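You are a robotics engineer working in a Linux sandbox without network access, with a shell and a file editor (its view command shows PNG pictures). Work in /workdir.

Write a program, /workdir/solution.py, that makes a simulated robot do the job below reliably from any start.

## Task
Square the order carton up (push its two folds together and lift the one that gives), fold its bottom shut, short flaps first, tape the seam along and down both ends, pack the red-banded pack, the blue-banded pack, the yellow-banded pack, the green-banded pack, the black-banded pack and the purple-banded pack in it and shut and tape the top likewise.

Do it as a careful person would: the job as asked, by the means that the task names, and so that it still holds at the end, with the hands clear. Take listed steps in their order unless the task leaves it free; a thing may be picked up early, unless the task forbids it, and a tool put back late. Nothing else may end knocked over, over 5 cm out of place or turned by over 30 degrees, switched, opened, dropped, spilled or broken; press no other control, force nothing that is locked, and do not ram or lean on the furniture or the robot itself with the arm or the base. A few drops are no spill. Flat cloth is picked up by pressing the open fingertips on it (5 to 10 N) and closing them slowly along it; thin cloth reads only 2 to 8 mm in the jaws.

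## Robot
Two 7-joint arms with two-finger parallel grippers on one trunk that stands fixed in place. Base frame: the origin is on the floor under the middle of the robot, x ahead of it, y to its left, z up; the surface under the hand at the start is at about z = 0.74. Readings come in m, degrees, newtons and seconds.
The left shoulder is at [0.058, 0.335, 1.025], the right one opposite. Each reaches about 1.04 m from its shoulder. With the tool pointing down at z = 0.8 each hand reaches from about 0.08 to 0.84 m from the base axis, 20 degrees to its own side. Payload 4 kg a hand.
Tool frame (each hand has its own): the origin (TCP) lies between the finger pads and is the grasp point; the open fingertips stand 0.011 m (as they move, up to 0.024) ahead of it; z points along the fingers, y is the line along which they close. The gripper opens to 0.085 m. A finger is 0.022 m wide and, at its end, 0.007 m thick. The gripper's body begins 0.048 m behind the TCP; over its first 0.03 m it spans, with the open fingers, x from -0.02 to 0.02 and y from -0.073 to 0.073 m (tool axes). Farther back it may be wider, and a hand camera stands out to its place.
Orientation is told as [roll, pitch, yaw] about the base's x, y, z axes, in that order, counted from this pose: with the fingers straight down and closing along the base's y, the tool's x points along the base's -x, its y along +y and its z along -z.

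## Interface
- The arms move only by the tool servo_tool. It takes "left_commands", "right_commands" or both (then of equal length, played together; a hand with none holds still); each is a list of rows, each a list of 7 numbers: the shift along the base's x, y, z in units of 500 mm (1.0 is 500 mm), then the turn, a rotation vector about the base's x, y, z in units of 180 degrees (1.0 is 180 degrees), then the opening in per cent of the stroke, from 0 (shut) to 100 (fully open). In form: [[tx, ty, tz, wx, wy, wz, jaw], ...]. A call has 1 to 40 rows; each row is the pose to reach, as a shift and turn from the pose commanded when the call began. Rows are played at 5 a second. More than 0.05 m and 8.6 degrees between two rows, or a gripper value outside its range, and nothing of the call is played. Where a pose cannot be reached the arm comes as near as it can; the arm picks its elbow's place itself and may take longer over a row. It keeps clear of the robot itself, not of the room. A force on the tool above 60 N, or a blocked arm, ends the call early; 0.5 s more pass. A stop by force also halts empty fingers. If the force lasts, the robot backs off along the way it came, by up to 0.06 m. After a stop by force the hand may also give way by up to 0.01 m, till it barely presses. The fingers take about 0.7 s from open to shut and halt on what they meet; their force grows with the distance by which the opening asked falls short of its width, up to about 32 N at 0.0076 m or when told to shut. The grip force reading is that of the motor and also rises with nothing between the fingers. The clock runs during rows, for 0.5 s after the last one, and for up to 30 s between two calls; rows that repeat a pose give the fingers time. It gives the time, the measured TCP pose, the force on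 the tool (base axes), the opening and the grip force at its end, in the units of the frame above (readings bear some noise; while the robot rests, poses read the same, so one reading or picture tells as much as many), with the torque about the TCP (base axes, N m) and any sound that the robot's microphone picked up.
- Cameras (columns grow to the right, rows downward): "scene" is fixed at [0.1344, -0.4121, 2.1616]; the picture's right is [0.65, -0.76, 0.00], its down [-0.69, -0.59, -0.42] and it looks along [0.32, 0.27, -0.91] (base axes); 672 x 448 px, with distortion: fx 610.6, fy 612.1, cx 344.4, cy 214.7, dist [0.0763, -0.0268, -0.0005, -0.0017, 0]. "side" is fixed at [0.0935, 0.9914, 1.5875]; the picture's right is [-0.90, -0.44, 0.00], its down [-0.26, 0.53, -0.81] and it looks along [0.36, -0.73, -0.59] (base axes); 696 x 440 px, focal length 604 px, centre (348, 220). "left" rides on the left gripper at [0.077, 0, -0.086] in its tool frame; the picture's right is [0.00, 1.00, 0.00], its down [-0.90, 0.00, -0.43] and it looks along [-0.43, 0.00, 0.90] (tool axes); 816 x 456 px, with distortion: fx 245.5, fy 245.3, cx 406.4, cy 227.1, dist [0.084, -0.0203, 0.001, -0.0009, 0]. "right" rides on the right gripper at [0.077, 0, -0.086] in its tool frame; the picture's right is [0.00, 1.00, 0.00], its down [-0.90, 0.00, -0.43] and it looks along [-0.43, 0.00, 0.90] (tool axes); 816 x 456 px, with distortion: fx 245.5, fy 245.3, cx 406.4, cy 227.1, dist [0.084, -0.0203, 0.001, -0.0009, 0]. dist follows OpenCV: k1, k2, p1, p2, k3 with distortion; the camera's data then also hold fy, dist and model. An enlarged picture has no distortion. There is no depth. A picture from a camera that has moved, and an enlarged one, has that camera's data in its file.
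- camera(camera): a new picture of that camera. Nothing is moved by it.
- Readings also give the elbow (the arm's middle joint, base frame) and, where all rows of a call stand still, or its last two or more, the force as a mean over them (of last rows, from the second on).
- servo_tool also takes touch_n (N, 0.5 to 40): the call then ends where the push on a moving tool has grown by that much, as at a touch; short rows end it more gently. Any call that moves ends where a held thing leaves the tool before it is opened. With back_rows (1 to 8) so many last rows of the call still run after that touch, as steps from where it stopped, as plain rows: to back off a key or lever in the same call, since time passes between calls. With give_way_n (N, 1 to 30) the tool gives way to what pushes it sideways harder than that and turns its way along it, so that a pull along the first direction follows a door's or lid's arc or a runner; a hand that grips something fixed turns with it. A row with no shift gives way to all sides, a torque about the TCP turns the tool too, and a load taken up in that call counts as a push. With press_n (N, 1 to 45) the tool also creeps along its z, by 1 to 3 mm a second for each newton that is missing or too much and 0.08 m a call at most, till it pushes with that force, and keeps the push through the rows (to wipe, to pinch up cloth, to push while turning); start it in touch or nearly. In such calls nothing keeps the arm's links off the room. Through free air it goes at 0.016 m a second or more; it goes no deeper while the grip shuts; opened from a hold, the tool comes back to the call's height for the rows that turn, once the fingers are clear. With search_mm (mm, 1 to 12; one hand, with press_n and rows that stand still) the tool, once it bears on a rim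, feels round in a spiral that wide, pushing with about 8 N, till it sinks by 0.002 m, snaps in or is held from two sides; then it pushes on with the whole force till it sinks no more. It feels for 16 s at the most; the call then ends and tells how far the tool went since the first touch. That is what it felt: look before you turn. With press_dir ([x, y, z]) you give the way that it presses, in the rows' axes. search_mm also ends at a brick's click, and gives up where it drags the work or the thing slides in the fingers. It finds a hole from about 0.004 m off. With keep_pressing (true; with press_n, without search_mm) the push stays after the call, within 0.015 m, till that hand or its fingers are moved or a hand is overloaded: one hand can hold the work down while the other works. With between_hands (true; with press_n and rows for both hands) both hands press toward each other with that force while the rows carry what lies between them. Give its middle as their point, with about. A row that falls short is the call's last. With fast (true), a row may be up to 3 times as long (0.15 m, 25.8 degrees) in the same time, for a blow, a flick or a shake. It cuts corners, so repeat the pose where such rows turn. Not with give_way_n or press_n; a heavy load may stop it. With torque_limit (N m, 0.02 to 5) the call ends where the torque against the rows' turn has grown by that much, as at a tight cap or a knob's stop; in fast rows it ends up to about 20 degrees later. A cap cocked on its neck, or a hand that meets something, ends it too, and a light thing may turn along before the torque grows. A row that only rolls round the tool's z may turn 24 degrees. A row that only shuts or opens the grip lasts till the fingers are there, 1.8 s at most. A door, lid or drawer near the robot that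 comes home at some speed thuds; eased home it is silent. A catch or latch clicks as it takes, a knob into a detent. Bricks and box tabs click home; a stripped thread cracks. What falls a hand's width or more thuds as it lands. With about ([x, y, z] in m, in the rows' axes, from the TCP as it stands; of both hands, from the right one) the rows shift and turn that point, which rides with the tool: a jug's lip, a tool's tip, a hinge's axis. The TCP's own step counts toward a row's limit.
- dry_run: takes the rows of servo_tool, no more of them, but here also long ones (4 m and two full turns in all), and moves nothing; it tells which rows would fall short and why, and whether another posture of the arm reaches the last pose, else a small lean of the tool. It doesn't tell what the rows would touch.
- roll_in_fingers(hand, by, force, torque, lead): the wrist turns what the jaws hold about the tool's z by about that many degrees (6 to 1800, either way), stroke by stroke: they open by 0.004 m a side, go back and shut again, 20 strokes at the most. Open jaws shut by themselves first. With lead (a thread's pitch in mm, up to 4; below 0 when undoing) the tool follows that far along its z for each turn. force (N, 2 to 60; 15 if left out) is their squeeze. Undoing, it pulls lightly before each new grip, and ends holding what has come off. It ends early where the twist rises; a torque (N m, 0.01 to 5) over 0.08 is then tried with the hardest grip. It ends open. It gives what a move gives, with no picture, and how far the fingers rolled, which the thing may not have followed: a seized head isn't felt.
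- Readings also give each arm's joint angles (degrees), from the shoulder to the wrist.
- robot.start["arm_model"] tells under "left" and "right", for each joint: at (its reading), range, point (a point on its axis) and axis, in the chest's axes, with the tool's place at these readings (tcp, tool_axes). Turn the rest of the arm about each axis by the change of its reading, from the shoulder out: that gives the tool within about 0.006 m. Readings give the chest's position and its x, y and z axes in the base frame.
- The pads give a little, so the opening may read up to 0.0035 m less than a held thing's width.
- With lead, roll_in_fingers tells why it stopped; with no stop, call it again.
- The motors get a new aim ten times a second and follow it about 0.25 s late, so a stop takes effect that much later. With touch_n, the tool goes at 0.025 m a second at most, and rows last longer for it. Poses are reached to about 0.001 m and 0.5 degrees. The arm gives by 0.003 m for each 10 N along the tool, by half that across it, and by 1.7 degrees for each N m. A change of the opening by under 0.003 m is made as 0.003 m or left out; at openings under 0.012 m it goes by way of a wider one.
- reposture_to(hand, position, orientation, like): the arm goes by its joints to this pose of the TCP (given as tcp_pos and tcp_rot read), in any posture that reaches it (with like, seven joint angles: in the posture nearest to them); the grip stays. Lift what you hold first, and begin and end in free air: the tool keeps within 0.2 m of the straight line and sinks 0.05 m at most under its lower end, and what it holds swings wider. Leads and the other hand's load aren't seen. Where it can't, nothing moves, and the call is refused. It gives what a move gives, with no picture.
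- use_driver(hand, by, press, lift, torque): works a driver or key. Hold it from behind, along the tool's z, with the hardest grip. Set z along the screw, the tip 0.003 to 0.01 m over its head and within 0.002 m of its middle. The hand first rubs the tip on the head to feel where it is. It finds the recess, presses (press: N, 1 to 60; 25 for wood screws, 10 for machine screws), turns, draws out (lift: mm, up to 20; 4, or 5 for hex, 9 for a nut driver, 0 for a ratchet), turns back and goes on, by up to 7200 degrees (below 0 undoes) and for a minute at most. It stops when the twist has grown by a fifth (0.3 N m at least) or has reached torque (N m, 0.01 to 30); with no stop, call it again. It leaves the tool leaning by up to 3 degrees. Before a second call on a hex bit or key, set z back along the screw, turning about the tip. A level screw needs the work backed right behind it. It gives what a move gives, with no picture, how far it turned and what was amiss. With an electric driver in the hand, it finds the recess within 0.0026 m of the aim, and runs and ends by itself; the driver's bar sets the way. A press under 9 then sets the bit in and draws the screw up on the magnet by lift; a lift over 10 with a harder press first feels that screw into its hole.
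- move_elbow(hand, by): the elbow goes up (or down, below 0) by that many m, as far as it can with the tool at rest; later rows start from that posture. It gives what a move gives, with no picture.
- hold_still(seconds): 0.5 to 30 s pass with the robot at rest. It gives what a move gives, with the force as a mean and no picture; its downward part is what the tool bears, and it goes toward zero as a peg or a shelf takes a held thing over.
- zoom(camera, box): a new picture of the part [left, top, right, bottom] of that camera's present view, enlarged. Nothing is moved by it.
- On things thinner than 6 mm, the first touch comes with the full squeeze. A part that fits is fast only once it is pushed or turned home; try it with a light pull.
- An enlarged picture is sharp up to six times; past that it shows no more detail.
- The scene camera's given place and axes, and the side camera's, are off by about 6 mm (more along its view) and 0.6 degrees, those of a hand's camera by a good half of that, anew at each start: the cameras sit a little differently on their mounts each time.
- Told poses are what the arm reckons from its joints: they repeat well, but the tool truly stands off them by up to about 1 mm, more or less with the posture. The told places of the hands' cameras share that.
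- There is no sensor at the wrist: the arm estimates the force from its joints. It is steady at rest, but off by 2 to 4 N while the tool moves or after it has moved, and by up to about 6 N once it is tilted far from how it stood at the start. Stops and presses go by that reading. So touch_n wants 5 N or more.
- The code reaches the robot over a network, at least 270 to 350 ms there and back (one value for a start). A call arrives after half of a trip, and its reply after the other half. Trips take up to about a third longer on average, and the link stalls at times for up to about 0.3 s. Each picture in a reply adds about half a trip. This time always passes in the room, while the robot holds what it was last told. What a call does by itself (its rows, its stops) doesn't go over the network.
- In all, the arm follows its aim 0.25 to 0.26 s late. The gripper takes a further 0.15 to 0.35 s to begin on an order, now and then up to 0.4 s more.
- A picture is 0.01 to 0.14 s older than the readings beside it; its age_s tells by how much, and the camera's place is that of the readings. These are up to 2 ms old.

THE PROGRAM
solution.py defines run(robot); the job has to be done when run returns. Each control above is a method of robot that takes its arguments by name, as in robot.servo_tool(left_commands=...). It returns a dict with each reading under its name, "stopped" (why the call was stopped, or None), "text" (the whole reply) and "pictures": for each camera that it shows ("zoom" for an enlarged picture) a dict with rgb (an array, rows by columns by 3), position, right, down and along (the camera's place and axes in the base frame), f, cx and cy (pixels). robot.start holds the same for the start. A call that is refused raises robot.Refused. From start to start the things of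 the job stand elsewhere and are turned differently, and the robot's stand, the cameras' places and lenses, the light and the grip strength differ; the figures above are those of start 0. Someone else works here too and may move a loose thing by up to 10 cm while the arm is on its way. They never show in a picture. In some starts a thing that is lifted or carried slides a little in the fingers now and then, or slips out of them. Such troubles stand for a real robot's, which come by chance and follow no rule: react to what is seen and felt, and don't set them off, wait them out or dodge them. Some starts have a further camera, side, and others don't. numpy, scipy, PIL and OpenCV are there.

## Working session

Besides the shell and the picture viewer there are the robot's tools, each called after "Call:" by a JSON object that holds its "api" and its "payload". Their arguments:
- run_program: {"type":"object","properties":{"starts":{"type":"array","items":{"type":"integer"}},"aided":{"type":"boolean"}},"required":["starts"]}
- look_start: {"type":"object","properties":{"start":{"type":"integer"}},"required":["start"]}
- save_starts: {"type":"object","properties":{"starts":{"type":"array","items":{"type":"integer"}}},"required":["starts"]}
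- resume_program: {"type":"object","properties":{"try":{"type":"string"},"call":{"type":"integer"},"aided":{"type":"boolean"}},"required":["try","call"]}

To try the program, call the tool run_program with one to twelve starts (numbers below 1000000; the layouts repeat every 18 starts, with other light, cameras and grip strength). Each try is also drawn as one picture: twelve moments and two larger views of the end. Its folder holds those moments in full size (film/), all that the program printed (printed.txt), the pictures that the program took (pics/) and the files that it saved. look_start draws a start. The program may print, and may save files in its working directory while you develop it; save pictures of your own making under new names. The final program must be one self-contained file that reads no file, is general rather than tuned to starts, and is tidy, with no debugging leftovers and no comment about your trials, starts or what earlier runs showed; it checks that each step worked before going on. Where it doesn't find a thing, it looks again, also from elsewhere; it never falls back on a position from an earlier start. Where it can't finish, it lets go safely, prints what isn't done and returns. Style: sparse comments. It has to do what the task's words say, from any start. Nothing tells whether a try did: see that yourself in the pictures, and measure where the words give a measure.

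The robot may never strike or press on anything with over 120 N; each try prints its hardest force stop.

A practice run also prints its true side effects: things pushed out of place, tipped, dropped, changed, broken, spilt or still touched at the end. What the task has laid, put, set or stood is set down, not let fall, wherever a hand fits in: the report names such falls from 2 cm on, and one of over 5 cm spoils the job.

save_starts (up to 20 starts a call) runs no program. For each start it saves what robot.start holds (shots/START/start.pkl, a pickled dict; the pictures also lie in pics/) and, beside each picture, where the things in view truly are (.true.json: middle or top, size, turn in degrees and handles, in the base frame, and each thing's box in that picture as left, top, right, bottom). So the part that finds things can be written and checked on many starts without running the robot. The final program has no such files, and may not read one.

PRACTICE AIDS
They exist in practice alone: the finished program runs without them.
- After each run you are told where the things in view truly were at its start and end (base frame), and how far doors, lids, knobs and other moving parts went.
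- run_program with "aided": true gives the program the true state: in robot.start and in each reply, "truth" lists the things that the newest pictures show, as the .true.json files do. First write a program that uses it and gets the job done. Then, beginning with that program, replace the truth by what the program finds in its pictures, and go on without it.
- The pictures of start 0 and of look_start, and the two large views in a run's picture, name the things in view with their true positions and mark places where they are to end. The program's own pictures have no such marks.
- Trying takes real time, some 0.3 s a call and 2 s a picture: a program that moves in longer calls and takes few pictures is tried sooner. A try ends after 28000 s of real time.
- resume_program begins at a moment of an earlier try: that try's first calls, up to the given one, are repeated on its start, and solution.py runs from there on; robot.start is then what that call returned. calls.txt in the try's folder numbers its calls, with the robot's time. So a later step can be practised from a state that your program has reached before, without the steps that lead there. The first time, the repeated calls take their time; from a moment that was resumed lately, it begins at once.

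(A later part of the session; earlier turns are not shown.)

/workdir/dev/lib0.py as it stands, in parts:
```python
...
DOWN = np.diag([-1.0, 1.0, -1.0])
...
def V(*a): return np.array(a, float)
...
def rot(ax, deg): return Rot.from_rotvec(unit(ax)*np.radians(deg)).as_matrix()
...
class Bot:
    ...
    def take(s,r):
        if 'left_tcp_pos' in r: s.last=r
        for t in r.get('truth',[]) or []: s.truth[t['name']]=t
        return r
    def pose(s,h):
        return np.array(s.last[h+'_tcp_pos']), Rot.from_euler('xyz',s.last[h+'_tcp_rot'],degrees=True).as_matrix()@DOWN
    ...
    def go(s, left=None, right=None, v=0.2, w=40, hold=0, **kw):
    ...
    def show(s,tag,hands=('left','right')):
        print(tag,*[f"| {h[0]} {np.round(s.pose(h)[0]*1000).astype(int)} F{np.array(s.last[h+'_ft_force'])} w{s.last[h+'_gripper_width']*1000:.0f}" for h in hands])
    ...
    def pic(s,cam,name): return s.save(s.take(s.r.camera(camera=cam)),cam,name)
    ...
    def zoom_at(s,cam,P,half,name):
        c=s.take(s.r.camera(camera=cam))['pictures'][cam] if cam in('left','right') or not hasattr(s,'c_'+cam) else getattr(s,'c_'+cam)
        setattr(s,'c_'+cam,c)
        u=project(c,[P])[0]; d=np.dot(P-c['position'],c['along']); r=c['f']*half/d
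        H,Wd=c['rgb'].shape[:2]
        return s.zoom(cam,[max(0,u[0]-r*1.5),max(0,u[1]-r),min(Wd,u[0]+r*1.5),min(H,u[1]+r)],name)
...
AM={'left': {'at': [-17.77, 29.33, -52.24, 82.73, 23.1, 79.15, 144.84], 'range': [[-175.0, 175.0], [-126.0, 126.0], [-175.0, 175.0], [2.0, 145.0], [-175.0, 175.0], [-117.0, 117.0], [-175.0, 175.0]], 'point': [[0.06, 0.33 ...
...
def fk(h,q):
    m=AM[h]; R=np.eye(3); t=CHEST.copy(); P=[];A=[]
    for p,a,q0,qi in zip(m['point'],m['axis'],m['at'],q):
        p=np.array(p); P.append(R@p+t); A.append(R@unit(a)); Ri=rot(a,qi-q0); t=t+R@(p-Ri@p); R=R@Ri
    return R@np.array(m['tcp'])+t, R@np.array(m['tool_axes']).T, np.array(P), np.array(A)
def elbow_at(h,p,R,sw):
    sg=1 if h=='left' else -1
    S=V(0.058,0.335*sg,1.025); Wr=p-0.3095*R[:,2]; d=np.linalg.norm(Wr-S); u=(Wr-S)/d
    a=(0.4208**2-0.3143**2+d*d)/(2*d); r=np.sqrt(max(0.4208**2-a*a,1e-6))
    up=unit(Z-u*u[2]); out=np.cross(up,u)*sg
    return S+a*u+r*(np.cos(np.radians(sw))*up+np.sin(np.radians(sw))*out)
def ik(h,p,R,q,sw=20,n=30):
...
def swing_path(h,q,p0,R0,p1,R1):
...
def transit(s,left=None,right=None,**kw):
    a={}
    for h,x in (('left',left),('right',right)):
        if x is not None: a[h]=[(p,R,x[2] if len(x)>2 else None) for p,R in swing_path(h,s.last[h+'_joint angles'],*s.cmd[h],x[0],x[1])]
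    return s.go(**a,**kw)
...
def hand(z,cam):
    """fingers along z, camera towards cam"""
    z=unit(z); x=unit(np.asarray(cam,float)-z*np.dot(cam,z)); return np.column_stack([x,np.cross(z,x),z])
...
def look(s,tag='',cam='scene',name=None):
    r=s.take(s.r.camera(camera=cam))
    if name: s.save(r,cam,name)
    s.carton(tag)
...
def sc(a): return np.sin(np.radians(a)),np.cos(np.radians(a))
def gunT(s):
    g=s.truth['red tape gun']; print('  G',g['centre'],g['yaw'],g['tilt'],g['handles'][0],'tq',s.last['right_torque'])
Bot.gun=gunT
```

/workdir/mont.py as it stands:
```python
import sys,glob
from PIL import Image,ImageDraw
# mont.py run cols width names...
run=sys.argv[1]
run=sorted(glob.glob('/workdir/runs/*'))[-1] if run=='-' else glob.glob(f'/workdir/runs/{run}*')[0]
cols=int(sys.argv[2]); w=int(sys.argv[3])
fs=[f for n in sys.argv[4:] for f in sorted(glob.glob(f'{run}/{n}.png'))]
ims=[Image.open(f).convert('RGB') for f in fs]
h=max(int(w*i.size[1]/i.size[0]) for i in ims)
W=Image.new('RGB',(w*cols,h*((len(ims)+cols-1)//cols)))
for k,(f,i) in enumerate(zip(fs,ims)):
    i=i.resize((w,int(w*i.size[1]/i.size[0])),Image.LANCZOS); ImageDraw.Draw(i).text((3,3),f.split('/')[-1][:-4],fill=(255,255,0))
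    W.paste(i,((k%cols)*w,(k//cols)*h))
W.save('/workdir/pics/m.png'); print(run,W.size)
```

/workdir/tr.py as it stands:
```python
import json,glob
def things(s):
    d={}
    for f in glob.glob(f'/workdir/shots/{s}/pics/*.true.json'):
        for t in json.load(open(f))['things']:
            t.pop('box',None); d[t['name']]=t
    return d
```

Call:
{"api": "resume_program", "payload": {"try": "020_start0", "call": 117, "aided": true}}

```text
start 0: the program ran to its end; ended at 218 s after 30 calls; force stops 0; side effects: order carton back bottom is still touched; order carton front bottom is still touched; picture: runs/021_start0/film.png
truly, at the start (base frame, m): order carton middle [0.595, 0.02, 0.742], turned -90.0 degrees; red-banded pack middle [0.457, 0.276, 0.765], turned 0.0 degrees; order carton inside top [0.533, 0.02, 0.833], turned -90.0 degrees; blue-banded pack middle [0.542, 0.276, 0.765], turned 0.0 degrees; yellow-banded pack middle [0.627, 0.276, 0.765], turned 0.0 degrees; green-banded pack middle [0.712, 0.276, 0.765], turned 0.0 degrees; black-banded pack middle [0.515, -0.51, 0.765], turned 90.0 degrees; purple-banded pack middle [0.725, -0.51, 0.765], turned 90.0 degrees; order carton back bottom flap middle [0.481, -0.16, 0.752], turned to 0.0 degrees (shut 90.0, open 0.0); order carton back wall middle [0.595, -0.16, 0.752], turned to 178.0 degrees (shut 90.0, open 0.0); red tape gun middle [0.594, -0.374, 0.769], turned 0.0 degrees; order carton left bottom flap middle [0.485, 0.04, 0.749], turned to 0.0 degrees (shut 90.0, open 0.0); order carton left wall middle [0.595, 0.04, 0.749], turned to 2.0 degrees (shut 90.0, open 0.0); order carton front bottom flap middle [0.481, 0.02, 0.742], turned to 0.0 degrees (shut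 90.0, open 0.0); order carton back top flap middle [0.709, -0.16, 0.752], turned to 0.0 degrees (shut 90.0, open 0.0); order carton left top flap middle [0.705, 0.04, 0.749], turned to 0.0 degrees (shut 90.0, open 0.0)
truly, at the end (base frame, m): order carton middle [0.48, -0.052, 0.899], turned -90.0 degrees; red-banded pack middle [0.457, 0.276, 0.765], turned 0.0 degrees; order carton inside top [0.571, -0.052, 0.961], turned -90.0 degrees; blue-banded pack middle [0.542, 0.276, 0.765], turned 0.0 degrees; yellow-banded pack middle [0.627, 0.276, 0.765], turned 0.0 degrees; green-banded pack middle [0.712, 0.276, 0.765], turned 0.0 degrees; black-banded pack middle [0.515, -0.51, 0.765], turned 90.0 degrees; purple-banded pack middle [0.725, -0.51, 0.765], turned 90.0 degrees; order carton left bottom flap middle [0.571, 0.013, 0.964], turned to 89.6 degrees (shut 90.0, open 0.0); order carton left wall middle [0.571, 0.059, 0.899], turned to 89.5 degrees (shut 90.0, open 0.0); order carton front bottom flap middle [0.525, -0.052, 0.97], turned to 86.8 degrees (shut 90.0, open 0.0); order carton back bottom flap middle [0.618, -0.054, 0.971], turned to 85.5 degrees (shut 90.0, open 0.0); order carton back wall middle [0.663, -0.053, 0.899], turned to 90.5 degrees (shut 90.0, open 0.0); order carton right bottom flap middle [0.572, -0.119, 0.964], turned to 89.5 degrees (shut 90.0, open 0.0); order carton left top flap middle [0.571, 0.059, 0.789], turned to 0.0 degrees (shut 90.0, open 0.0); order carton right wall middle [0.572, -0.165, 0.899], turned to 89.5 degrees (shut 90.0, open 0.0)
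truly, parts that move: order carton back bottom flap turns from 90 (shut) to 0 (open) degrees: 0 at the start, 0 to 90.3 on the way, 85.5 at the end; order carton back wall turns from 90 (shut) to 0 (open) degrees: 178 at the start, 90.5 to 178 on the way, 90.5 at the end; order carton left bottom flap turns from 90 (shut) to 0 (open) degrees: 0 at the start, 0 to 90 on the way, 89.6 at the end; order carton left wall turns from 90 (shut) to 0 (open) degrees: 2 at the start, 2 to 89.5 on the way, 89.5 at the end; order carton front bottom flap turns from 90 (shut) to 0 (open) degrees: 0 at the start, 0 to 90.3 on the way, 86.8 at the end; order carton back top flap turns from 90 (shut) to 0 (open) degrees: 0 at the start, 0 to 0 on the way, 0 at the end; order carton left top flap turns from 90 (shut) to 0 (open) degrees: 0 at the start, 0 to 0 on the way, 0 at the end; order carton right wall turns from 90 (shut) to 0 (open) degrees: 89.3 at the start, 89.3 to 89.5 on the way, 89.5 at the end
bf=90.0 rw=89.4
  G [0.594, -0.375, 0.769] 0.0 0 [0.5, -0.393, 0.769] tq [0.17, 0.11, 0.22]
  C  [0.48, -0.052, 0.899] -90.0 90 bbf=90.3 bw=90.6 fbf=90.3 lbf=90.0 lw=89.4 rbf=90.0 rw=89.4
  G [0.595, -0.375, 1.015] 0.0 4 [0.501, -0.392, 1.023] tq [0.14, 0.21, 0.12]
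  !resync right 0.0316 138.5 stopped in row 5 (right hand): the held thing left the tool; the comma
  text: ['heard: thud']
[-111.1, -33.6, -78.6, 108.8, -72.0, 50.9, 92.8]
  !resync right 0.0011 7.0 
  text: ['right hand out of reach, approached as far as the arm can: row 18 (row 18: joint 3, 7 at its end (1 is at the shoulder); short by 0.001 m and 7.0 degr']
near | l [572  42 986] F[2.7 2.2 6.6] w87 | r [ 568 -253 1096] F[-1.  -0.7  0. ] w0
  C  [0.48, -0.052, 0.899] -90.0 90 bbf=85.5 bw=90.6 fbf=86.8 lbf=89.6 lw=89.4 rbf=89.5 rw=89.4
  G [0.65, -0.283, 1.093] 0.0 4 [0.557, -0.3, 1.099] tq [0.15, -0.27, 0.23]
  !resync right 0.0039 3.8 
  text: ['right hand out of reach, approached as far as the arm can: row 2 (row 2: joint 3, 7 at its end (1 is at the shoulder); short by 0.003 m and 4.0 degree']
-0.128 | r [ 566 -249 1097] F[-1.2 -0.9 -0.6] w0
[0.03, -0.12, 0.22]
  !resync right 0.0035 1.8 
  text: ['right hand out of reach, approached as far as the arm can: row 2 (row 2: joint 3, 7 at its end (1 is at the shoulder); short by 0.004 m and 2.0 degree']
-0.125 | r [ 565 -244 1096] F[-0.9 -1.2  0.1] w0
[0.38, -0.18, 0.31]
  !resync right 0.0042 1.0 
  text: ['right hand out of reach, approached as far as the arm can: row 2 (row 2: joint 3, 7 at its end (1 is at the shoulder); short by 0.005 m and 1.0 degree']
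-0.122 | r [ 564 -241 1096] F[-1.4  0.2 -1.1] w0
[-0.06, -0.16, 0.13]
-0.119 | r [ 567 -236 1096] F[-1.1 -0.4 -0.4] w0
[-0.02, -0.26, 0.06]
  C  [0.48, -0.052, 0.899] -90.0 90 bbf=85.5 bw=90.5 fbf=86.8 lbf=89.6 lw=89.5 rbf=89.5 rw=89.5
-0.04 | r [ 566 -237 1112] F[-0.7  1.  -0.9] w0
-0.02 | r [ 566 -236 1131] F[-0.4  0.5 -0.2] w0
0 | r [ 567 -237 1152] F[-1.6  1.3 -0.9] w0
  C  [0.48, -0.052, 0.899] -90.0 90 bbf=85.5 bw=90.5 fbf=86.8 lbf=89.6 lw=89.5 rbf=89.5 rw=89.5
  G [0.65, -0.283, 1.093] 0.0 4 [0.557, -0.3, 1.099] tq [-0.01, -0.28, -0.05]
corner | l [572  42 986] F[2.9 2.  6.6] w87 | r [ 566 -131 1168] F[-1.9 -0.4  0.7] w0
-0.09 | r [ 566 -108 1167] F[-1.6 -1.9  1. ] w0
-0.06 | r [ 566  -78 1167] F[-0.9 -0.3  0. ] w0
  C  [0.48, -0.052, 0.899] -90.0 90 bbf=85.5 bw=90.5 fbf=86.8 lbf=89.6 lw=89.5 rbf=89.5 rw=89.5
  G [0.65, -0.283, 1.093] 0.0 4 [0.557, -0.3, 1.099] tq [0.1, -0.11, 0.26]
```

```bash
cd /workdir && python3 mont.py - 3 600 's?'
```

```text
/workdir/runs/021_start0 (1800, 800)
```

View /workdir/pics/m.png

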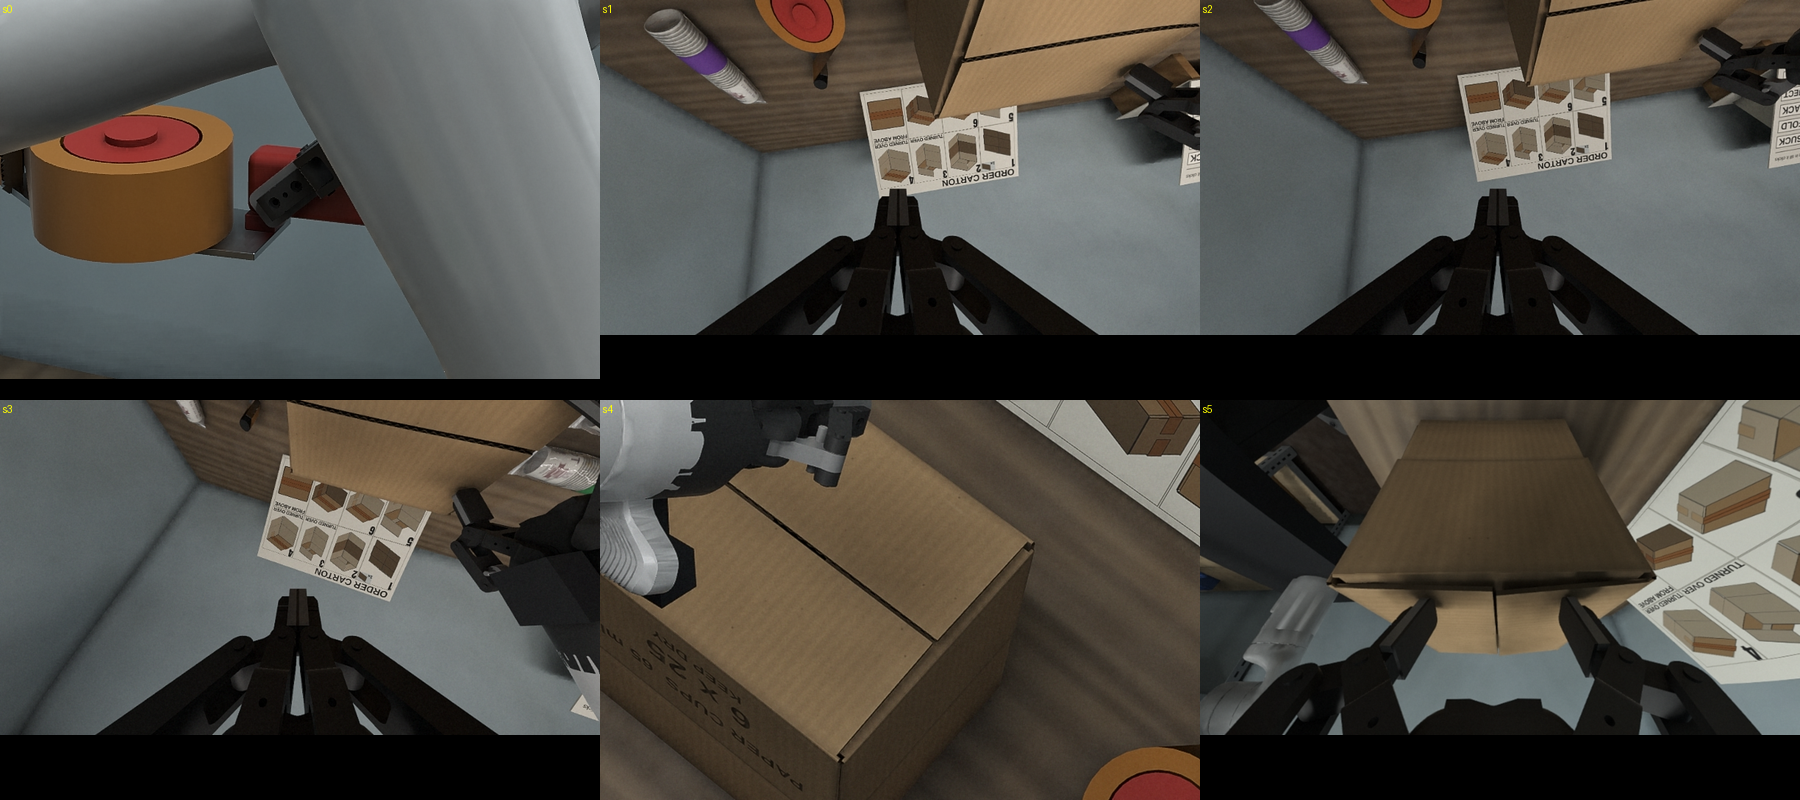

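```bash
cd /workdir && python3 - <<'E'
from tr import *
for s in range(18):
    T=things(s); g=T.get('red tape gun',{}); c=T.get('order carton',{})
    print(s,c.get('centre'),c.get('yaw'),g.get('handles'),g.get('yaw'))
E
./mk <<'E'
def run(robot):
    b=Bot(robot)
    b.go(right=(V(0.45,-0.1,1.1),),left=(V(0.45,0.35,1.1),)); b.take(robot.camera(camera='scene'))
    for sl,dx in ((45,0.045),(0,0.056),(25,0.05)):
        g=b.truth['red tape gun']; H=V(*g['handles'][0]); Q=rot(Z,g['yaw'])
        s,c=sc(sl); Rg=Q@hand(V(s,0,-c),X); G=H+Q@V(dx,0,0.002)
        b.transit(right=(G+0.1*Z,Rg,60)); b.go(right=(G,Rg,60),hold=1); b.go(right=(None,None,0),hold=2)
        out=[]
        for d in (V(0,0,0.06),V(0.05,0.1,0.08),V(0.05,0,0.15),V(0.05,0.15,0.15),V(0.05,0,0.1),V(0.05,0.15,0.15),V(0,0,0.1)):
            b.go(right=(G+d,)); b.take(robot.camera(camera='right')); g=b.truth['red tape gun']
            out.append((g['tilt'],int(1000*np.linalg.norm(V(*g['handles'][0])-H-d))))
        print(sl,b.last['right_gripper_force'],b.last['t'],out)
        b.go(right=(G,),v=0.06); b.go(right=(None,None,60)); b.go(right=(G+0.1*Z,)); b.take(robot.camera(camera='right'))
E
```

```text
0 [0.595, 0.02, 0.742] -90.0 [[0.5, -0.392, 0.769]] 0.0
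1 [0.495, 0.07, 0.742] -90.0 [[0.4, -0.342, 0.769]] 0.0
2 [0.595, 0.07, 0.742] -90.0 [[0.5, -0.342, 0.769]] 0.0
3 [0.66, 0.043, 0.742] -112.0 [[0.539, -0.361, 0.769]] -9.0
4 [0.628, 0.198, 0.742] -75.0 [[0.536, -0.226, 0.769]] -4.0
5 [0.606, 0.177, 0.742] -85.0 [[0.62, -0.242, 0.769]] -2.0
6 [0.535, 0.097, 0.742] -85.0 None None
7 [0.676, 0.188, 0.742] -105.0 None None
8 [0.567, 0.004, 0.742] -66.0 [[0.516, -0.363, 0.769]] -2.0
9 [0.617, 0.087, 0.742] -88.0 [[0.523, -0.287, 0.769]] -7.0
10 [0.638, 0.141, 0.742] -86.0 [[0.538, -0.238, 0.769]] -14.0
11 [0.594, 0.034, 0.742] -79.0 [[0.538, -0.366, 0.769]] 4.0
12 [0.595, 0.12, 0.742] -90.0 [[0.5, -0.292, 0.769]] 0.0
13 [0.583, 0.17, 0.742] -92.0 [[0.45, -0.242, 0.769]] 0.0
14 [0.42, 0.114, 0.742] -79.0 None None
15 [0.643, -0.007, 0.742] -91.0 None None
16 [0.57, 0.048, 0.742] -93.0 [[0.487, -0.335, 0.769]] 1.0
17 [0.626, 0.047, 0.742] -100.0 None None
```

Call:
{"api": "run_program", "payload": {"starts": [0,18,36,54], "aided": true}}

```text
start 0: the program ran to its end; ended at 101 s after 65 calls; force stops 0; side effects: none; picture: runs/022_start0/film.png
truly, at the start (base frame, m): order carton middle [0.595, 0.02, 0.742], turned -90.0 degrees; red-banded pack middle [0.457, 0.276, 0.765], turned 0.0 degrees; order carton inside top [0.533, 0.02, 0.833], turned -90.0 degrees; blue-banded pack middle [0.542, 0.276, 0.765], turned 0.0 degrees; yellow-banded pack middle [0.627, 0.276, 0.765], turned 0.0 degrees; green-banded pack middle [0.712, 0.276, 0.765], turned 0.0 degrees; black-banded pack middle [0.515, -0.51, 0.765], turned 90.0 degrees; purple-banded pack middle [0.725, -0.51, 0.765], turned 90.0 degrees; order carton back bottom flap middle [0.481, -0.16, 0.752], turned to 0.0 degrees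 (shut 90.0, open 0.0); order carton back wall middle [0.595, -0.16, 0.752], turned to 178.0 degrees (shut 90.0, open 0.0); red tape gun middle [0.594, -0.374, 0.769], turned 0.0 degrees; order carton left bottom flap middle [0.485, 0.04, 0.749], turned to 0.0 degrees (shut 90.0, open 0.0); order carton left wall middle [0.595, 0.04, 0.749], turned to 2.0 degrees (shut 90.0, open 0.0); order carton front bottom flap middle [0.481, 0.02, 0.742], turned to 0.0 degrees (shut 90.0, open 0.0); order carton back top flap middle [0.709, -0.16, 0.752], turned to 0.0 degrees (shut 90.0, open 0.0); order carton left top flap middle [0.705, 0.04, 0.749], turned to 0.0 degrees (shut 90.0, open 0.0)
truly, at the end (base frame, m): order carton middle [0.595, 0.02, 0.742], turned -90.0 degrees; red-banded pack middle [0.457, 0.276, 0.765], turned 0.0 degrees; order carton inside top [0.533, 0.02, 0.833], turned -90.0 degrees; blue-banded pack middle [0.542, 0.276, 0.765], turned 0.0 degrees; yellow-banded pack middle [0.627, 0.276, 0.765], turned 0.0 degrees; green-banded pack middle [0.712, 0.276, 0.765], turned 0.0 degrees; black-banded pack middle [0.515, -0.51, 0.765], turned 90.0 degrees; purple-banded pack middle [0.725, -0.51, 0.765], turned 90.0 degrees; red tape gun middle [0.597, -0.377, 0.769], turned 0.0 degrees; order carton right wall middle [0.595, -0.18, 0.745], turned to 2.0 degrees (shut 90.0, open 0.0); order carton right bottom flap middle [0.485, -0.18, 0.745], turned to -0.0 degrees (shut 90.0, open 0.0); order carton back wall middle [0.595, -0.16, 0.752], turned to 178.0 degrees (shut 90.0, open 0.0); order carton back bottom flap middle [0.481, -0.16, 0.752], turned to 0.0 degrees (shut 90.0, open 0.0); order carton right top flap middle [0.705, -0.18, 0.745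], turned to -0.0 degrees (shut 90.0, open 0.0); order carton back top flap middle [0.709, -0.16, 0.752], turned to 0.0 degrees (shut 90.0, open 0.0); green hose plug middle [0.475, 0.567, 0.748], turned -180.0 degrees
truly, parts that move: order carton back bottom flap turns from 90 (shut) to 0 (open) degrees: 0 at the start, 0 to 0 on the way, 0 at the end; order carton back wall turns from 90 (shut) to 0 (open) degrees: 178 at the start, 178 to 178 on the way, 178 at the end; order carton left bottom flap turns from 90 (shut) to 0 (open) degrees: 0 at the start, 0 to 0 on the way, 0 at the end; order carton left wall turns from 90 (shut) to 0 (open) degrees: 2 at the start, 2 to 2 on the way, 2 at the end; order carton front bottom flap turns from 90 (shut) to 0 (open) degrees: 0 at the start, 0 to 0 on the way, 0 at the end; order carton back top flap turns from 90 (shut) to 0 (open) degrees: 0 at the start, 0 to 0 on the way, 0 at the end; order carton left top flap turns from 90 (shut) to 0 (open) degrees: 0 at the start, 0 to 0 on the way, 0 at the end; order carton right wall turns from 90 (shut) to 0 (open) degrees: 2 at the start, 2 to 2 on the way, 2 at the end
45 31.3 32.5 [(2, 2), (2, 2), (2, 1), (2, 1), (2, 2), (2, 2), (2, 2)]
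0 31.9 61.7 [(8, 8), (8, 8), (9, 8), (9, 9), (9, 8), (9, 9), (9, 9)]
25 31.8 93.2 [(15, 16), (14, 16), (16, 16), (17, 17), (17, 18), (17, 17), (17, 18)]

start 18: the program ran to its end; ended at 90 s after 65 calls; force stops 0; side effects: none; picture: runs/022_start18/film.png
truly, at the start (base frame, m): order carton middle [0.595, 0.02, 0.742], turned -90.0 degrees; red-banded pack middle [0.457, 0.276, 0.765], turned 0.0 degrees; order carton inside top [0.533, 0.02, 0.833], turned -90.0 degrees; blue-banded pack middle [0.542, 0.276, 0.765], turned 0.0 degrees; yellow-banded pack middle [0.627, 0.276, 0.765], turned 0.0 degrees; green-banded pack middle [0.712, 0.276, 0.765], turned 0.0 degrees; black-banded pack middle [0.514, -0.51, 0.765], turned 90.0 degrees; purple-banded pack middle [0.724, -0.51, 0.765], turned 90.0 degrees; order carton back bottom flap middle [0.481, -0.16, 0.752], turned to 0.0 degrees (shut 90.0, open 0.0); order carton back wall middle [0.595, -0.16, 0.752], turned to 178.0 degrees (shut 90.0, open 0.0); order carton front bottom flap middle [0.481, 0.02, 0.742], turned to 0.0 degrees (shut 90.0, open 0.0); order carton left bottom flap middle [0.485, 0.04, 0.749], turned to 0.0 degrees (shut 90.0, open 0.0); order carton left wall middle [0.595, 0.04, 0.749], turned to 2.0 degrees (shut 90.0, open 0.0); green hose plug middle [0.475, 0.567, 0.748], turned -180.0 degrees; order carton back top flap middle [0.709, -0.16, 0.752], turned to 0.0 degrees (shut 90.0, open 0.0); red tape gun middle [0.594, -0.375, 0.769], turned 0.0 degrees
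truly, at the end (base frame, m): order carton middle [0.595, 0.02, 0.742], turned -90.0 degrees; red-banded pack middle [0.457, 0.276, 0.765], turned 0.0 degrees; order carton inside top [0.533, 0.02, 0.833], turned -90.0 degrees; blue-banded pack middle [0.542, 0.276, 0.765], turned 0.0 degrees; yellow-banded pack middle [0.627, 0.276, 0.765], turned 0.0 degrees; green-banded pack middle [0.712, 0.276, 0.765], turned 0.0 degrees; black-banded pack middle [0.514, -0.51, 0.765], turned 90.0 degrees; purple-banded pack middle [0.724, -0.51, 0.765], turned 90.0 degrees; red tape gun middle [0.596, -0.376, 0.769], turned 0.0 degrees; order carton right wall middle [0.595, -0.18, 0.745], turned to 2.0 degrees (shut 90.0, open 0.0); order carton right bottom flap middle [0.485, -0.18, 0.745], turned to -0.0 degrees (shut 90.0, open 0.0); order carton back wall middle [0.595, -0.16, 0.752], turned to 178.0 degrees (shut 90.0, open 0.0); order carton back bottom flap middle [0.481, -0.16, 0.752], turned to 0.0 degrees (shut 90.0, open 0.0); order carton right top flap middle [0.705, -0.18, 0.745], turned to -0.0 degrees (shut 90.0, open 0.0); order carton back top flap middle [0.709, -0.16, 0.752], turned to 0.0 degrees (shut 90.0, open 0.0); green hose plug middle [0.475, 0.567, 0.748], turned -180.0 degrees
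truly, parts that move: order carton back bottom flap turns from 90 (shut) to 0 (open) degrees: 0 at the start, 0 to 0 on the way, 0 at the end; order carton back wall turns from 90 (shut) to 0 (open) degrees: 178 at the start, 178 to 178 on the way, 178 at the end; order carton front bottom flap turns from 90 (shut) to 0 (open) degrees: 0 at the start, 0 to 0 on the way, 0 at the end; order carton left bottom flap turns from 90 (shut) to 0 (open) degrees: 0 at the start, 0 to 0 on the way, 0 at the end; order carton left wall turns from 90 (shut) to 0 (open) degrees: 2 at the start, 2 to 2 on the way, 2 at the end; order carton back top flap turns from 90 (shut) to 0 (open) degrees: 0 at the start, 0 to 0 on the way, 0 at the end; order carton right wall turns from 90 (shut) to 0 (open) degrees: 2 at the start, 2 to 2 on the way, 2 at the end; order carton right bottom flap turns from 90 (shut) to 0 (open) degrees: -0 at the start, -0 to -0 on the way, -0 at the end
45 43.9 26.1 [(0, 1), (0, 0), (0, 1), (0, 0), (0, 1), (0, 0), (0, 1)]
0 44.3 55.3 [(0, 1), (0, 0), (0, 0), (0, 0), (0, 0), (0, 1), (0, 2)]
25 43.9 82.9 [(0, 1), (0, 0), (0, 1), (0, 0), (0, 1), (0, 0), (0, 1)]

start 36: the program ran to its end; ended at 94 s after 65 calls; force stops 0; side effects: none; picture: runs/022_start36/film.png
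truly, at the start (base frame, m): order carton middle [0.595, 0.02, 0.742], turned -90.0 degrees; red-banded pack middle [0.457, 0.276, 0.765], turned 0.0 degrees; order carton inside top [0.533, 0.02, 0.833], turned -90.0 degrees; blue-banded pack middle [0.542, 0.276, 0.765], turned 0.0 degrees; yellow-banded pack middle [0.627, 0.276, 0.765], turned 0.0 degrees; green-banded pack middle [0.712, 0.276, 0.765], turned 0.0 degrees; black-banded pack middle [0.515, -0.51, 0.765], turned 90.0 degrees; purple-banded pack middle [0.725, -0.51, 0.765], turned 90.0 degrees; order carton back bottom flap middle [0.481, -0.16, 0.752], turned to 0.0 degrees (shut 90.0, open 0.0); order carton back wall middle [0.595, -0.16, 0.752], turned to 178.0 degrees (shut 90.0, open 0.0); order carton front bottom flap middle [0.481, 0.02, 0.742], turned to 0.0 degrees (shut 90.0, open 0.0); order carton left bottom flap middle [0.485, 0.04, 0.749], turned to 0.0 degrees (shut 90.0, open 0.0); order carton left wall middle [0.595, 0.04, 0.749], turned to 2.0 degrees (shut 90.0, open 0.0); order carton back top flap middle [0.709, -0.16, 0.752], turned to 0.0 degrees (shut 90.0, open 0.0); red tape gun middle [0.594, -0.374, 0.769], turned 0.0 degrees
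truly, at the end (base frame, m): order carton middle [0.595, 0.02, 0.742], turned -90.0 degrees; red-banded pack middle [0.457, 0.276, 0.765], turned 0.0 degrees; order carton inside top [0.533, 0.02, 0.833], turned -90.0 degrees; blue-banded pack middle [0.542, 0.276, 0.765], turned 0.0 degrees; yellow-banded pack middle [0.627, 0.276, 0.765], turned 0.0 degrees; green-banded pack middle [0.712, 0.276, 0.765], turned 0.0 degrees; black-banded pack middle [0.515, -0.51, 0.765], turned 90.0 degrees; purple-banded pack middle [0.725, -0.51, 0.765], turned 90.0 degrees; red tape gun middle [0.596, -0.375, 0.769], turned 0.0 degrees; order carton right wall middle [0.595, -0.18, 0.745], turned to 2.0 degrees (shut 90.0, open 0.0); order carton right bottom flap middle [0.485, -0.18, 0.745], turned to -0.0 degrees (shut 90.0, open 0.0); order carton back wall middle [0.595, -0.16, 0.752], turned to 178.0 degrees (shut 90.0, open 0.0); order carton back bottom flap middle [0.481, -0.16, 0.752], turned to 0.0 degrees (shut 90.0, open 0.0); order carton right top flap middle [0.705, -0.18, 0.745], turned to -0.0 degrees (shut 90.0, open 0.0); order carton back top flap middle [0.709, -0.16, 0.752], turned to 0.0 degrees (shut 90.0, open 0.0); green hose plug middle [0.475, 0.567, 0.748], turned -180.0 degrees
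truly, parts that move: order carton back bottom flap turns from 90 (shut) to 0 (open) degrees: 0 at the start, 0 to 0 on the way, 0 at the end; order carton back wall turns from 90 (shut) to 0 (open) degrees: 178 at the start, 178 to 178 on the way, 178 at the end; order carton front bottom flap turns from 90 (shut) to 0 (open) degrees: 0 at the start, 0 to 0 on the way, 0 at the end; order carton left bottom flap turns from 90 (shut) to 0 (open) degrees: 0 at the start, 0 to 0 on the way, 0 at the end; order carton left wall turns from 90 (shut) to 0 (open) degrees: 2 at the start, 2 to 2 on the way, 2 at the end; order carton back top flap turns from 90 (shut) to 0 (open) degrees: 0 at the start, 0 to 0 on the way, 0 at the end; order carton right wall turns from 90 (shut) to 0 (open) degrees: 2 at the start, 2 to 2 on the way, 2 at the end; order carton right bottom flap turns from 90 (shut) to 0 (open) degrees: -0 at the start, -0 to -0 on the way, -0 at the end
45 24.0 27.6 [(2, 0), (1, 1), (1, 1), (2, 1), (2, 0), (2, 2), (2, 2)]
0 23.7 57.3 [(20, 20), (27, 28), (30, 31), (30, 31), (30, 31), (30, 32), (30, 31)]
25 23.8 85.6 [(15, 15), (17, 17), (17, 17), (17, 17), (17, 17), (17, 17), (17, 17)]

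start 54: the program ran to its end; ended at 98 s after 65 calls; force stops 0; side effects: none; picture: runs/022_start54/film.png
truly, at the start (base frame, m): order carton middle [0.595, 0.02, 0.742], turned -90.0 degrees; red-banded pack middle [0.457, 0.276, 0.765], turned 0.0 degrees; order carton inside top [0.533, 0.02, 0.833], turned -90.0 degrees; blue-banded pack middle [0.542, 0.276, 0.765], turned 0.0 degrees; yellow-banded pack middle [0.627, 0.276, 0.765], turned 0.0 degrees; green-banded pack middle [0.712, 0.276, 0.765], turned 0.0 degrees; black-banded pack middle [0.515, -0.51, 0.765], turned 90.0 degrees; purple-banded pack middle [0.725, -0.51, 0.765], turned 90.0 degrees; order carton back bottom flap middle [0.481, -0.16, 0.752], turned to 0.0 degrees (shut 90.0, open 0.0); order carton back wall middle [0.595, -0.16, 0.752], turned to 178.0 degrees (shut 90.0, open 0.0); red tape gun middle [0.594, -0.374, 0.769], turned 0.0 degrees; order carton left bottom flap middle [0.485, 0.04, 0.749], turned to 0.0 degrees (shut 90.0, open 0.0); order carton front bottom flap middle [0.481, 0.02, 0.742], turned to 0.0 degrees (shut 90.0, open 0.0); order carton back top flap middle [0.709, -0.16, 0.752], turned to 0.0 degrees (shut 90.0, open 0.0); order carton left wall middle [0.595, 0.04, 0.749], turned to 2.0 degrees (shut 90.0, open 0.0); order carton left top flap middle [0.705, 0.04, 0.749], turned to 0.0 degrees (shut 90.0, open 0.0)
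truly, at the end (base frame, m): order carton middle [0.595, 0.02, 0.742], turned -90.0 degrees; red-banded pack middle [0.457, 0.276, 0.765], turned 0.0 degrees; order carton inside top [0.533, 0.02, 0.833], turned -90.0 degrees; blue-banded pack middle [0.542, 0.276, 0.765], turned 0.0 degrees; yellow-banded pack middle [0.627, 0.276, 0.765], turned 0.0 degrees; green-banded pack middle [0.712, 0.276, 0.765], turned 0.0 degrees; black-banded pack middle [0.515, -0.51, 0.765], turned 90.0 degrees; purple-banded pack middle [0.725, -0.51, 0.765], turned 90.0 degrees; red tape gun middle [0.594, -0.373, 0.769], turned 0.0 degrees; order carton right wall middle [0.595, -0.18, 0.745], turned to 2.0 degrees (shut 90.0, open 0.0); order carton right bottom flap middle [0.485, -0.18, 0.745], turned to -0.0 degrees (shut 90.0, open 0.0); order carton back wall middle [0.595, -0.16, 0.752], turned to 178.0 degrees (shut 90.0, open 0.0); order carton back bottom flap middle [0.481, -0.16, 0.752], turned to 0.0 degrees (shut 90.0, open 0.0); order carton right top flap middle [0.705, -0.18, 0.745], turned to -0.0 degrees (shut 90.0, open 0.0); order carton back top flap middle [0.709, -0.16, 0.752], turned to 0.0 degrees (shut 90.0, open 0.0); green hose plug middle [0.475, 0.567, 0.748], turned -180.0 degrees
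truly, parts that move: order carton back bottom flap turns from 90 (shut) to 0 (open) degrees: 0 at the start, 0 to 0 on the way, 0 at the end; order carton back wall turns from 90 (shut) to 0 (open) degrees: 178 at the start, 178 to 178 on the way, 178 at the end; order carton left bottom flap turns from 90 (shut) to 0 (open) degrees: 0 at the start, 0 to 0 on the way, 0 at the end; order carton front bottom flap turns from 90 (shut) to 0 (open) degrees: 0 at the start, 0 to 0 on the way, 0 at the end; order carton back top flap turns from 90 (shut) to 0 (open) degrees: 0 at the start, 0 to 0 on the way, 0 at the end; order carton left wall turns from 90 (shut) to 0 (open) degrees: 2 at the start, 2 to 2 on the way, 2 at the end; order carton left top flap turns from 90 (shut) to 0 (open) degrees: 0 at the start, 0 to 0 on the way, 0 at the end; order carton right wall turns from 90 (shut) to 0 (open) degrees: 2 at the start, 2 to 2 on the way, 2 at the end
45 38.5 28.6 [(0, 1), (0, 1), (0, 1), (0, 1), (0, 1), (0, 1), (0, 1)]
0 38.4 59.4 [(0, 1), (0, 1), (0, 1), (0, 1), (0, 1), (0, 2), (0, 1)]
25 38.6 90.4 [(0, 1), (0, 2), (0, 1), (0, 1), (0, 2), (0, 1), (0, 1)]
```

```bash
cd /workdir
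cat >> dev/lib0.py <<'E'
def swing(h,q):
    p,R,P,A=fk(h,q); c=[np.linalg.norm(elbow_at(h,p,R,a)-P[3]) for a in range(-180,180)]
    return int(np.argmin(c))-180
def joints(s,h='right'): q=s.last[h+'_joint angles']; print('  q',h[0],np.round(q).astype(int),'sw',swing(h,q))
Bot.q=joints
def posture(h,p,R,sw):
    q=np.array(AM[h]['at']); p0,R0,_,_=fk(h,q)
    for pp,RR in swing_path(h,q,p0,R0,p,R): q,e=ik(h,pp,RR,q,sw)
    q[6]=(q[6]+180)%360-180
    return q
def repost(s,h,pose,sw=45):
    p,R=pose[:2]; q=posture(h,p,R,sw)
    r=s.take(s.r.reposture_to(hand=h,position=list(map(float,p)),orientation=list(map(float,Rot.from_matrix(R@DOWN).as_euler('xyz',degrees=True))),like=list(map(float,q))))
    s.cmd[h]=s.pose(h)
    if r['stopped']: print('  !',r['stopped'][:100])
Bot.repost=repost
E
python3 - <<'E'
exec(open('dev/lib0.py').read())
print(swing('right',AM['right']['at']),swing('left',AM['left']['at']),swing('right',[-111.1, -33.6, -78.6, 108.8, -72.0, 50.9, 92.8]),swing('right',[-138.5, -1.7, -140.4, 122.7, -58.5, 1.5, 176.5]))
for q in ([-111.1, -33.6, -78.6, 108.8, -72.0, 50.9, 92.8],[-138.5, -1.7, -140.4, 122.7, -58.5, 1.5, 176.5]): print(fk('right',q)[2][[3,5]])
H=V(0.5,-0.392,0.769); s,c=sc(45); Rg=hand(V(s,0,-c),X); G=H+V(0.045,0,0.004); rel=G-(H+V(0.2355,-0.0325,0))
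for sw in (0,30,60): print('pick',sw,posture('right',G,Rg,sw).round())
for psi in (0,30,60,90):
  t=rot(Z,psi)@Y
  for O in (V(0.58,-0.05,0.969),):
    def gp(u,h,lam):
        s,c=sc(lam); gx=-Z*c-t*s; gy=-t*c+Z*s; Q=np.column_stack([gx,gy,np.cross(gx,gy)])
        return O+t*u+Z*h+Q@rel,Q@Rg
    for a in ((-0.125,-0.055,-10),(0,0.012,10),(0.125,-0.055,30),(0.125,-0.055,55)):
        p,R=gp(*a); W=p-0.3095*R[:,2]
        print(psi,a,W.round(2),round(np.linalg.norm(W-V(0.058,-0.335,1.025)),2),[posture('right',p,R,sw).round().astype(int).tolist() for sw in (0,50)])
E
```

```text
38 28 -50 -5
[[ 0.1359 -0.1041  1.3717]
 [ 0.3734 -0.3027  1.3166]]
[[ 0.0613 -0.3066  1.4452]
 [ 0.3218 -0.2948  1.2694]]
pick 0 [-12.  48.   2. 139.  13. -53.   0.]
pick 30 [ -39.   56.  -35.  138.  169.   52. -141.]
pick 60 [ -54.   74.  -62.  138.  151.   63. -108.]
0 (-0.125, -0.055, -10) [ 0.36 -0.28  1.31] 0.42 [[13, 2, 4, 113, -1, 19, 167], [-55, 36, -101, 111, 78, 52, 101]]
0 (0, 0.012, 10) [ 0.36 -0.01  1.39] 0.57 [[49, 17, 3, 80, 42, 61, 124], [5, 37, -81, 78, 83, 93, 107]]
0 (0.125, -0.055, 30) [0.36 0.25 1.28] 0.71 [[64, 54, 4, 34, 49, 90, 132], [51, 60, -53, 33, 97, 105, 127]]
0 (0.125, -0.055, 55) [0.36 0.39 1.18] 0.8 [[72, 79, 93, 8, -22, 105, 162], [67, 81, -111, 5, 179, 112, 157]]
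30 (-0.125, -0.055, -10) [ 0.5  -0.36  1.31] 0.53 [[-3, 20, 1, 90, -47, 44, -123], [-46, 42, -78, 88, 34, 38, 176]]
30 (0, 0.012, 10) [ 0.37 -0.13  1.39] 0.52 [[36, 8, 3, 92, 15, 36, 173], [-22, 34, -93, 90, 72, 65, 135]]
30 (0.125, -0.055, 30) [0.24 0.1  1.28] 0.54 [[69, 25, 3, 88, 58, 55, 126], [29, 44, -73, 87, 94, 93, 115]]
30 (0.125, -0.055, 55) [0.17 0.22 1.18] 0.59 [[80, 43, 2, 76, 68, 76, 127], [52, 57, -60, 75, 106, 110, 125]]
60 (-0.125, -0.055, -10) [ 0.67 -0.36  1.31] 0.67 [[-2, 44, 2, 49, -46, 76, -114], [-21, 54, -59, 47, 6, 68, -136]]
60 (0, 0.012, 10) [ 0.43 -0.22  1.39] 0.54 [[17, 11, 2, 88, -35, 46, -115], [-35, 35, -89, 86, 37, 47, -169]]
60 (0.125, -0.055, 30) [ 0.21 -0.09  1.28] 0.39 [[73, 1, 15, 120, 64, 21, 142], [-9, 37, -101, 118, 92, 67, 126]]
60 (0.125, -0.055, 55) [ 0.09 -0.02  1.18] 0.35 [[88, 17, 4, 127, 95, 55, 104], [33, 44, -81, 125, 105, 103, 112]]
90 (-0.125, -0.055, -10) [ 0.81 -0.27  1.31] 0.81 [[10, 68, 113, 9, -160, 110, -116], [8, 69, -191, 3, 145, 106, -115]]
90 (0, 0.012, 10) [ 0.54 -0.27  1.39] 0.61 [[8, 24, 1, 70, -46, 76, -85], [-27, 40, -73, 68, 5, 64, -116]]
90 (0.125, -0.055, 30) [ 0.28 -0.27  1.28] 0.35 [[14, -6, 0, 127, -66, 41, -46], [-62, 36, -113, 125, 39, 22, -147]]
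90 (0.125, -0.055, 55) [ 0.14 -0.27  1.18] 0.18 [[36, -10, 0, 157, -156, 35, 49], [-46, 33, -118, 156, 134, 48, 119]]
```

```bash
cd /workdir && python3 - <<'E'
s=open('dev/lib0.py').read()
s=s.replace("""def repost(s,h,pose,sw=45):
    p,R=pose[:2]; q=posture(h,p,R,sw)
""","""def repost(s,h,pose,sw=45,j6=1):
    p,R=pose[:2]; q=posture(h,p,R,sw)
    if q[5]*j6<0: q[4:]=V(q[4]+180,-q[5],q[6]+180)
    q=(q+180)%360-180
""")
s+='''
def gunpose(O,t,u,h,lam,sl=45,g=V(0.045,0,0.002)):
    s,c=sc(sl); Rg=hand(V(s,0,-c),X); s,c=sc(lam); gx=-Z*c-t*s; gy=-t*c+Z*s; Q=np.column_stack([gx,gy,np.cross(gx,gy)])
    return O+t*u+Z*h+Q@(g-V(0.2355,-0.0325,0)),Q@Rg,0
'''
open('dev/lib0.py','w').write(s)
E
./mk <<'E'
def run(robot):
    b=Bot(robot)
    O=V(0.5715,-0.052,0.969)
    b.go(left=(b.cmd['left'][0]-0.007*Z,),v=0.05)
    H=V(0.5,-0.392,0.769); s,c=sc(46); Rg=hand(V(s,0,-c),X); G=H+V(0.045,0,0.002)
    b.repost('right',(G+0.1*Z,Rg),55,-1); b.q()
    b.go(right=(G,Rg,60),hold=2); b.q(); b.go(right=(None,None,0),hold=2); b.show('grip')
    b.go(right=(G+0.1*Z,),v=0.1)
    gp=lambda *a: gunpose(O,Y,*a,sl=47)
    r=b.go(right=[(V(0.58,-0.33,1.0),),gp(-0.16,-0.055,-10)]); b.q()
    if r['stopped']: return
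    b.go(right=gp(-0.135,-0.055,-10),hold=2); b.show('near'); b.look(); b.gun()
    for u in (-0.128,-0.125,-0.122,-0.119):
        b.go(right=gp(u,-0.055,-10),v=0.02,hold=2); b.show((u,b.last['right_torque']),['right'])
    b.pic('right','s1')
    for h in (-0.04,-0.02,0):
        b.go(right=gp(-0.119,h,-10),v=0.04,hold=2); b.show((h,b.last['right_torque']),['right'])
    b.look(); b.pic('right','s2'); b.gun()
    b.go(right=[gp(-0.1136-0.006*sc(a)[1],0.008*sc(a)[0],-10+a/3) for a in (30,60,90)],v=0.04,w=20,hold=2); b.show('corner')
    for u in (-0.09,-0.06):
        b.go(right=gp(u,0.008,20),v=0.04,hold=2); b.show((u,b.last['right_torque']),['right'])
    b.look(); b.pic('right','s3'); b.gun(); b.zoom_at('scene',O-0.08*Y,0.12,'s4'); b.pic('left','s5'); b.q()
E
```

```text
(no output)
```

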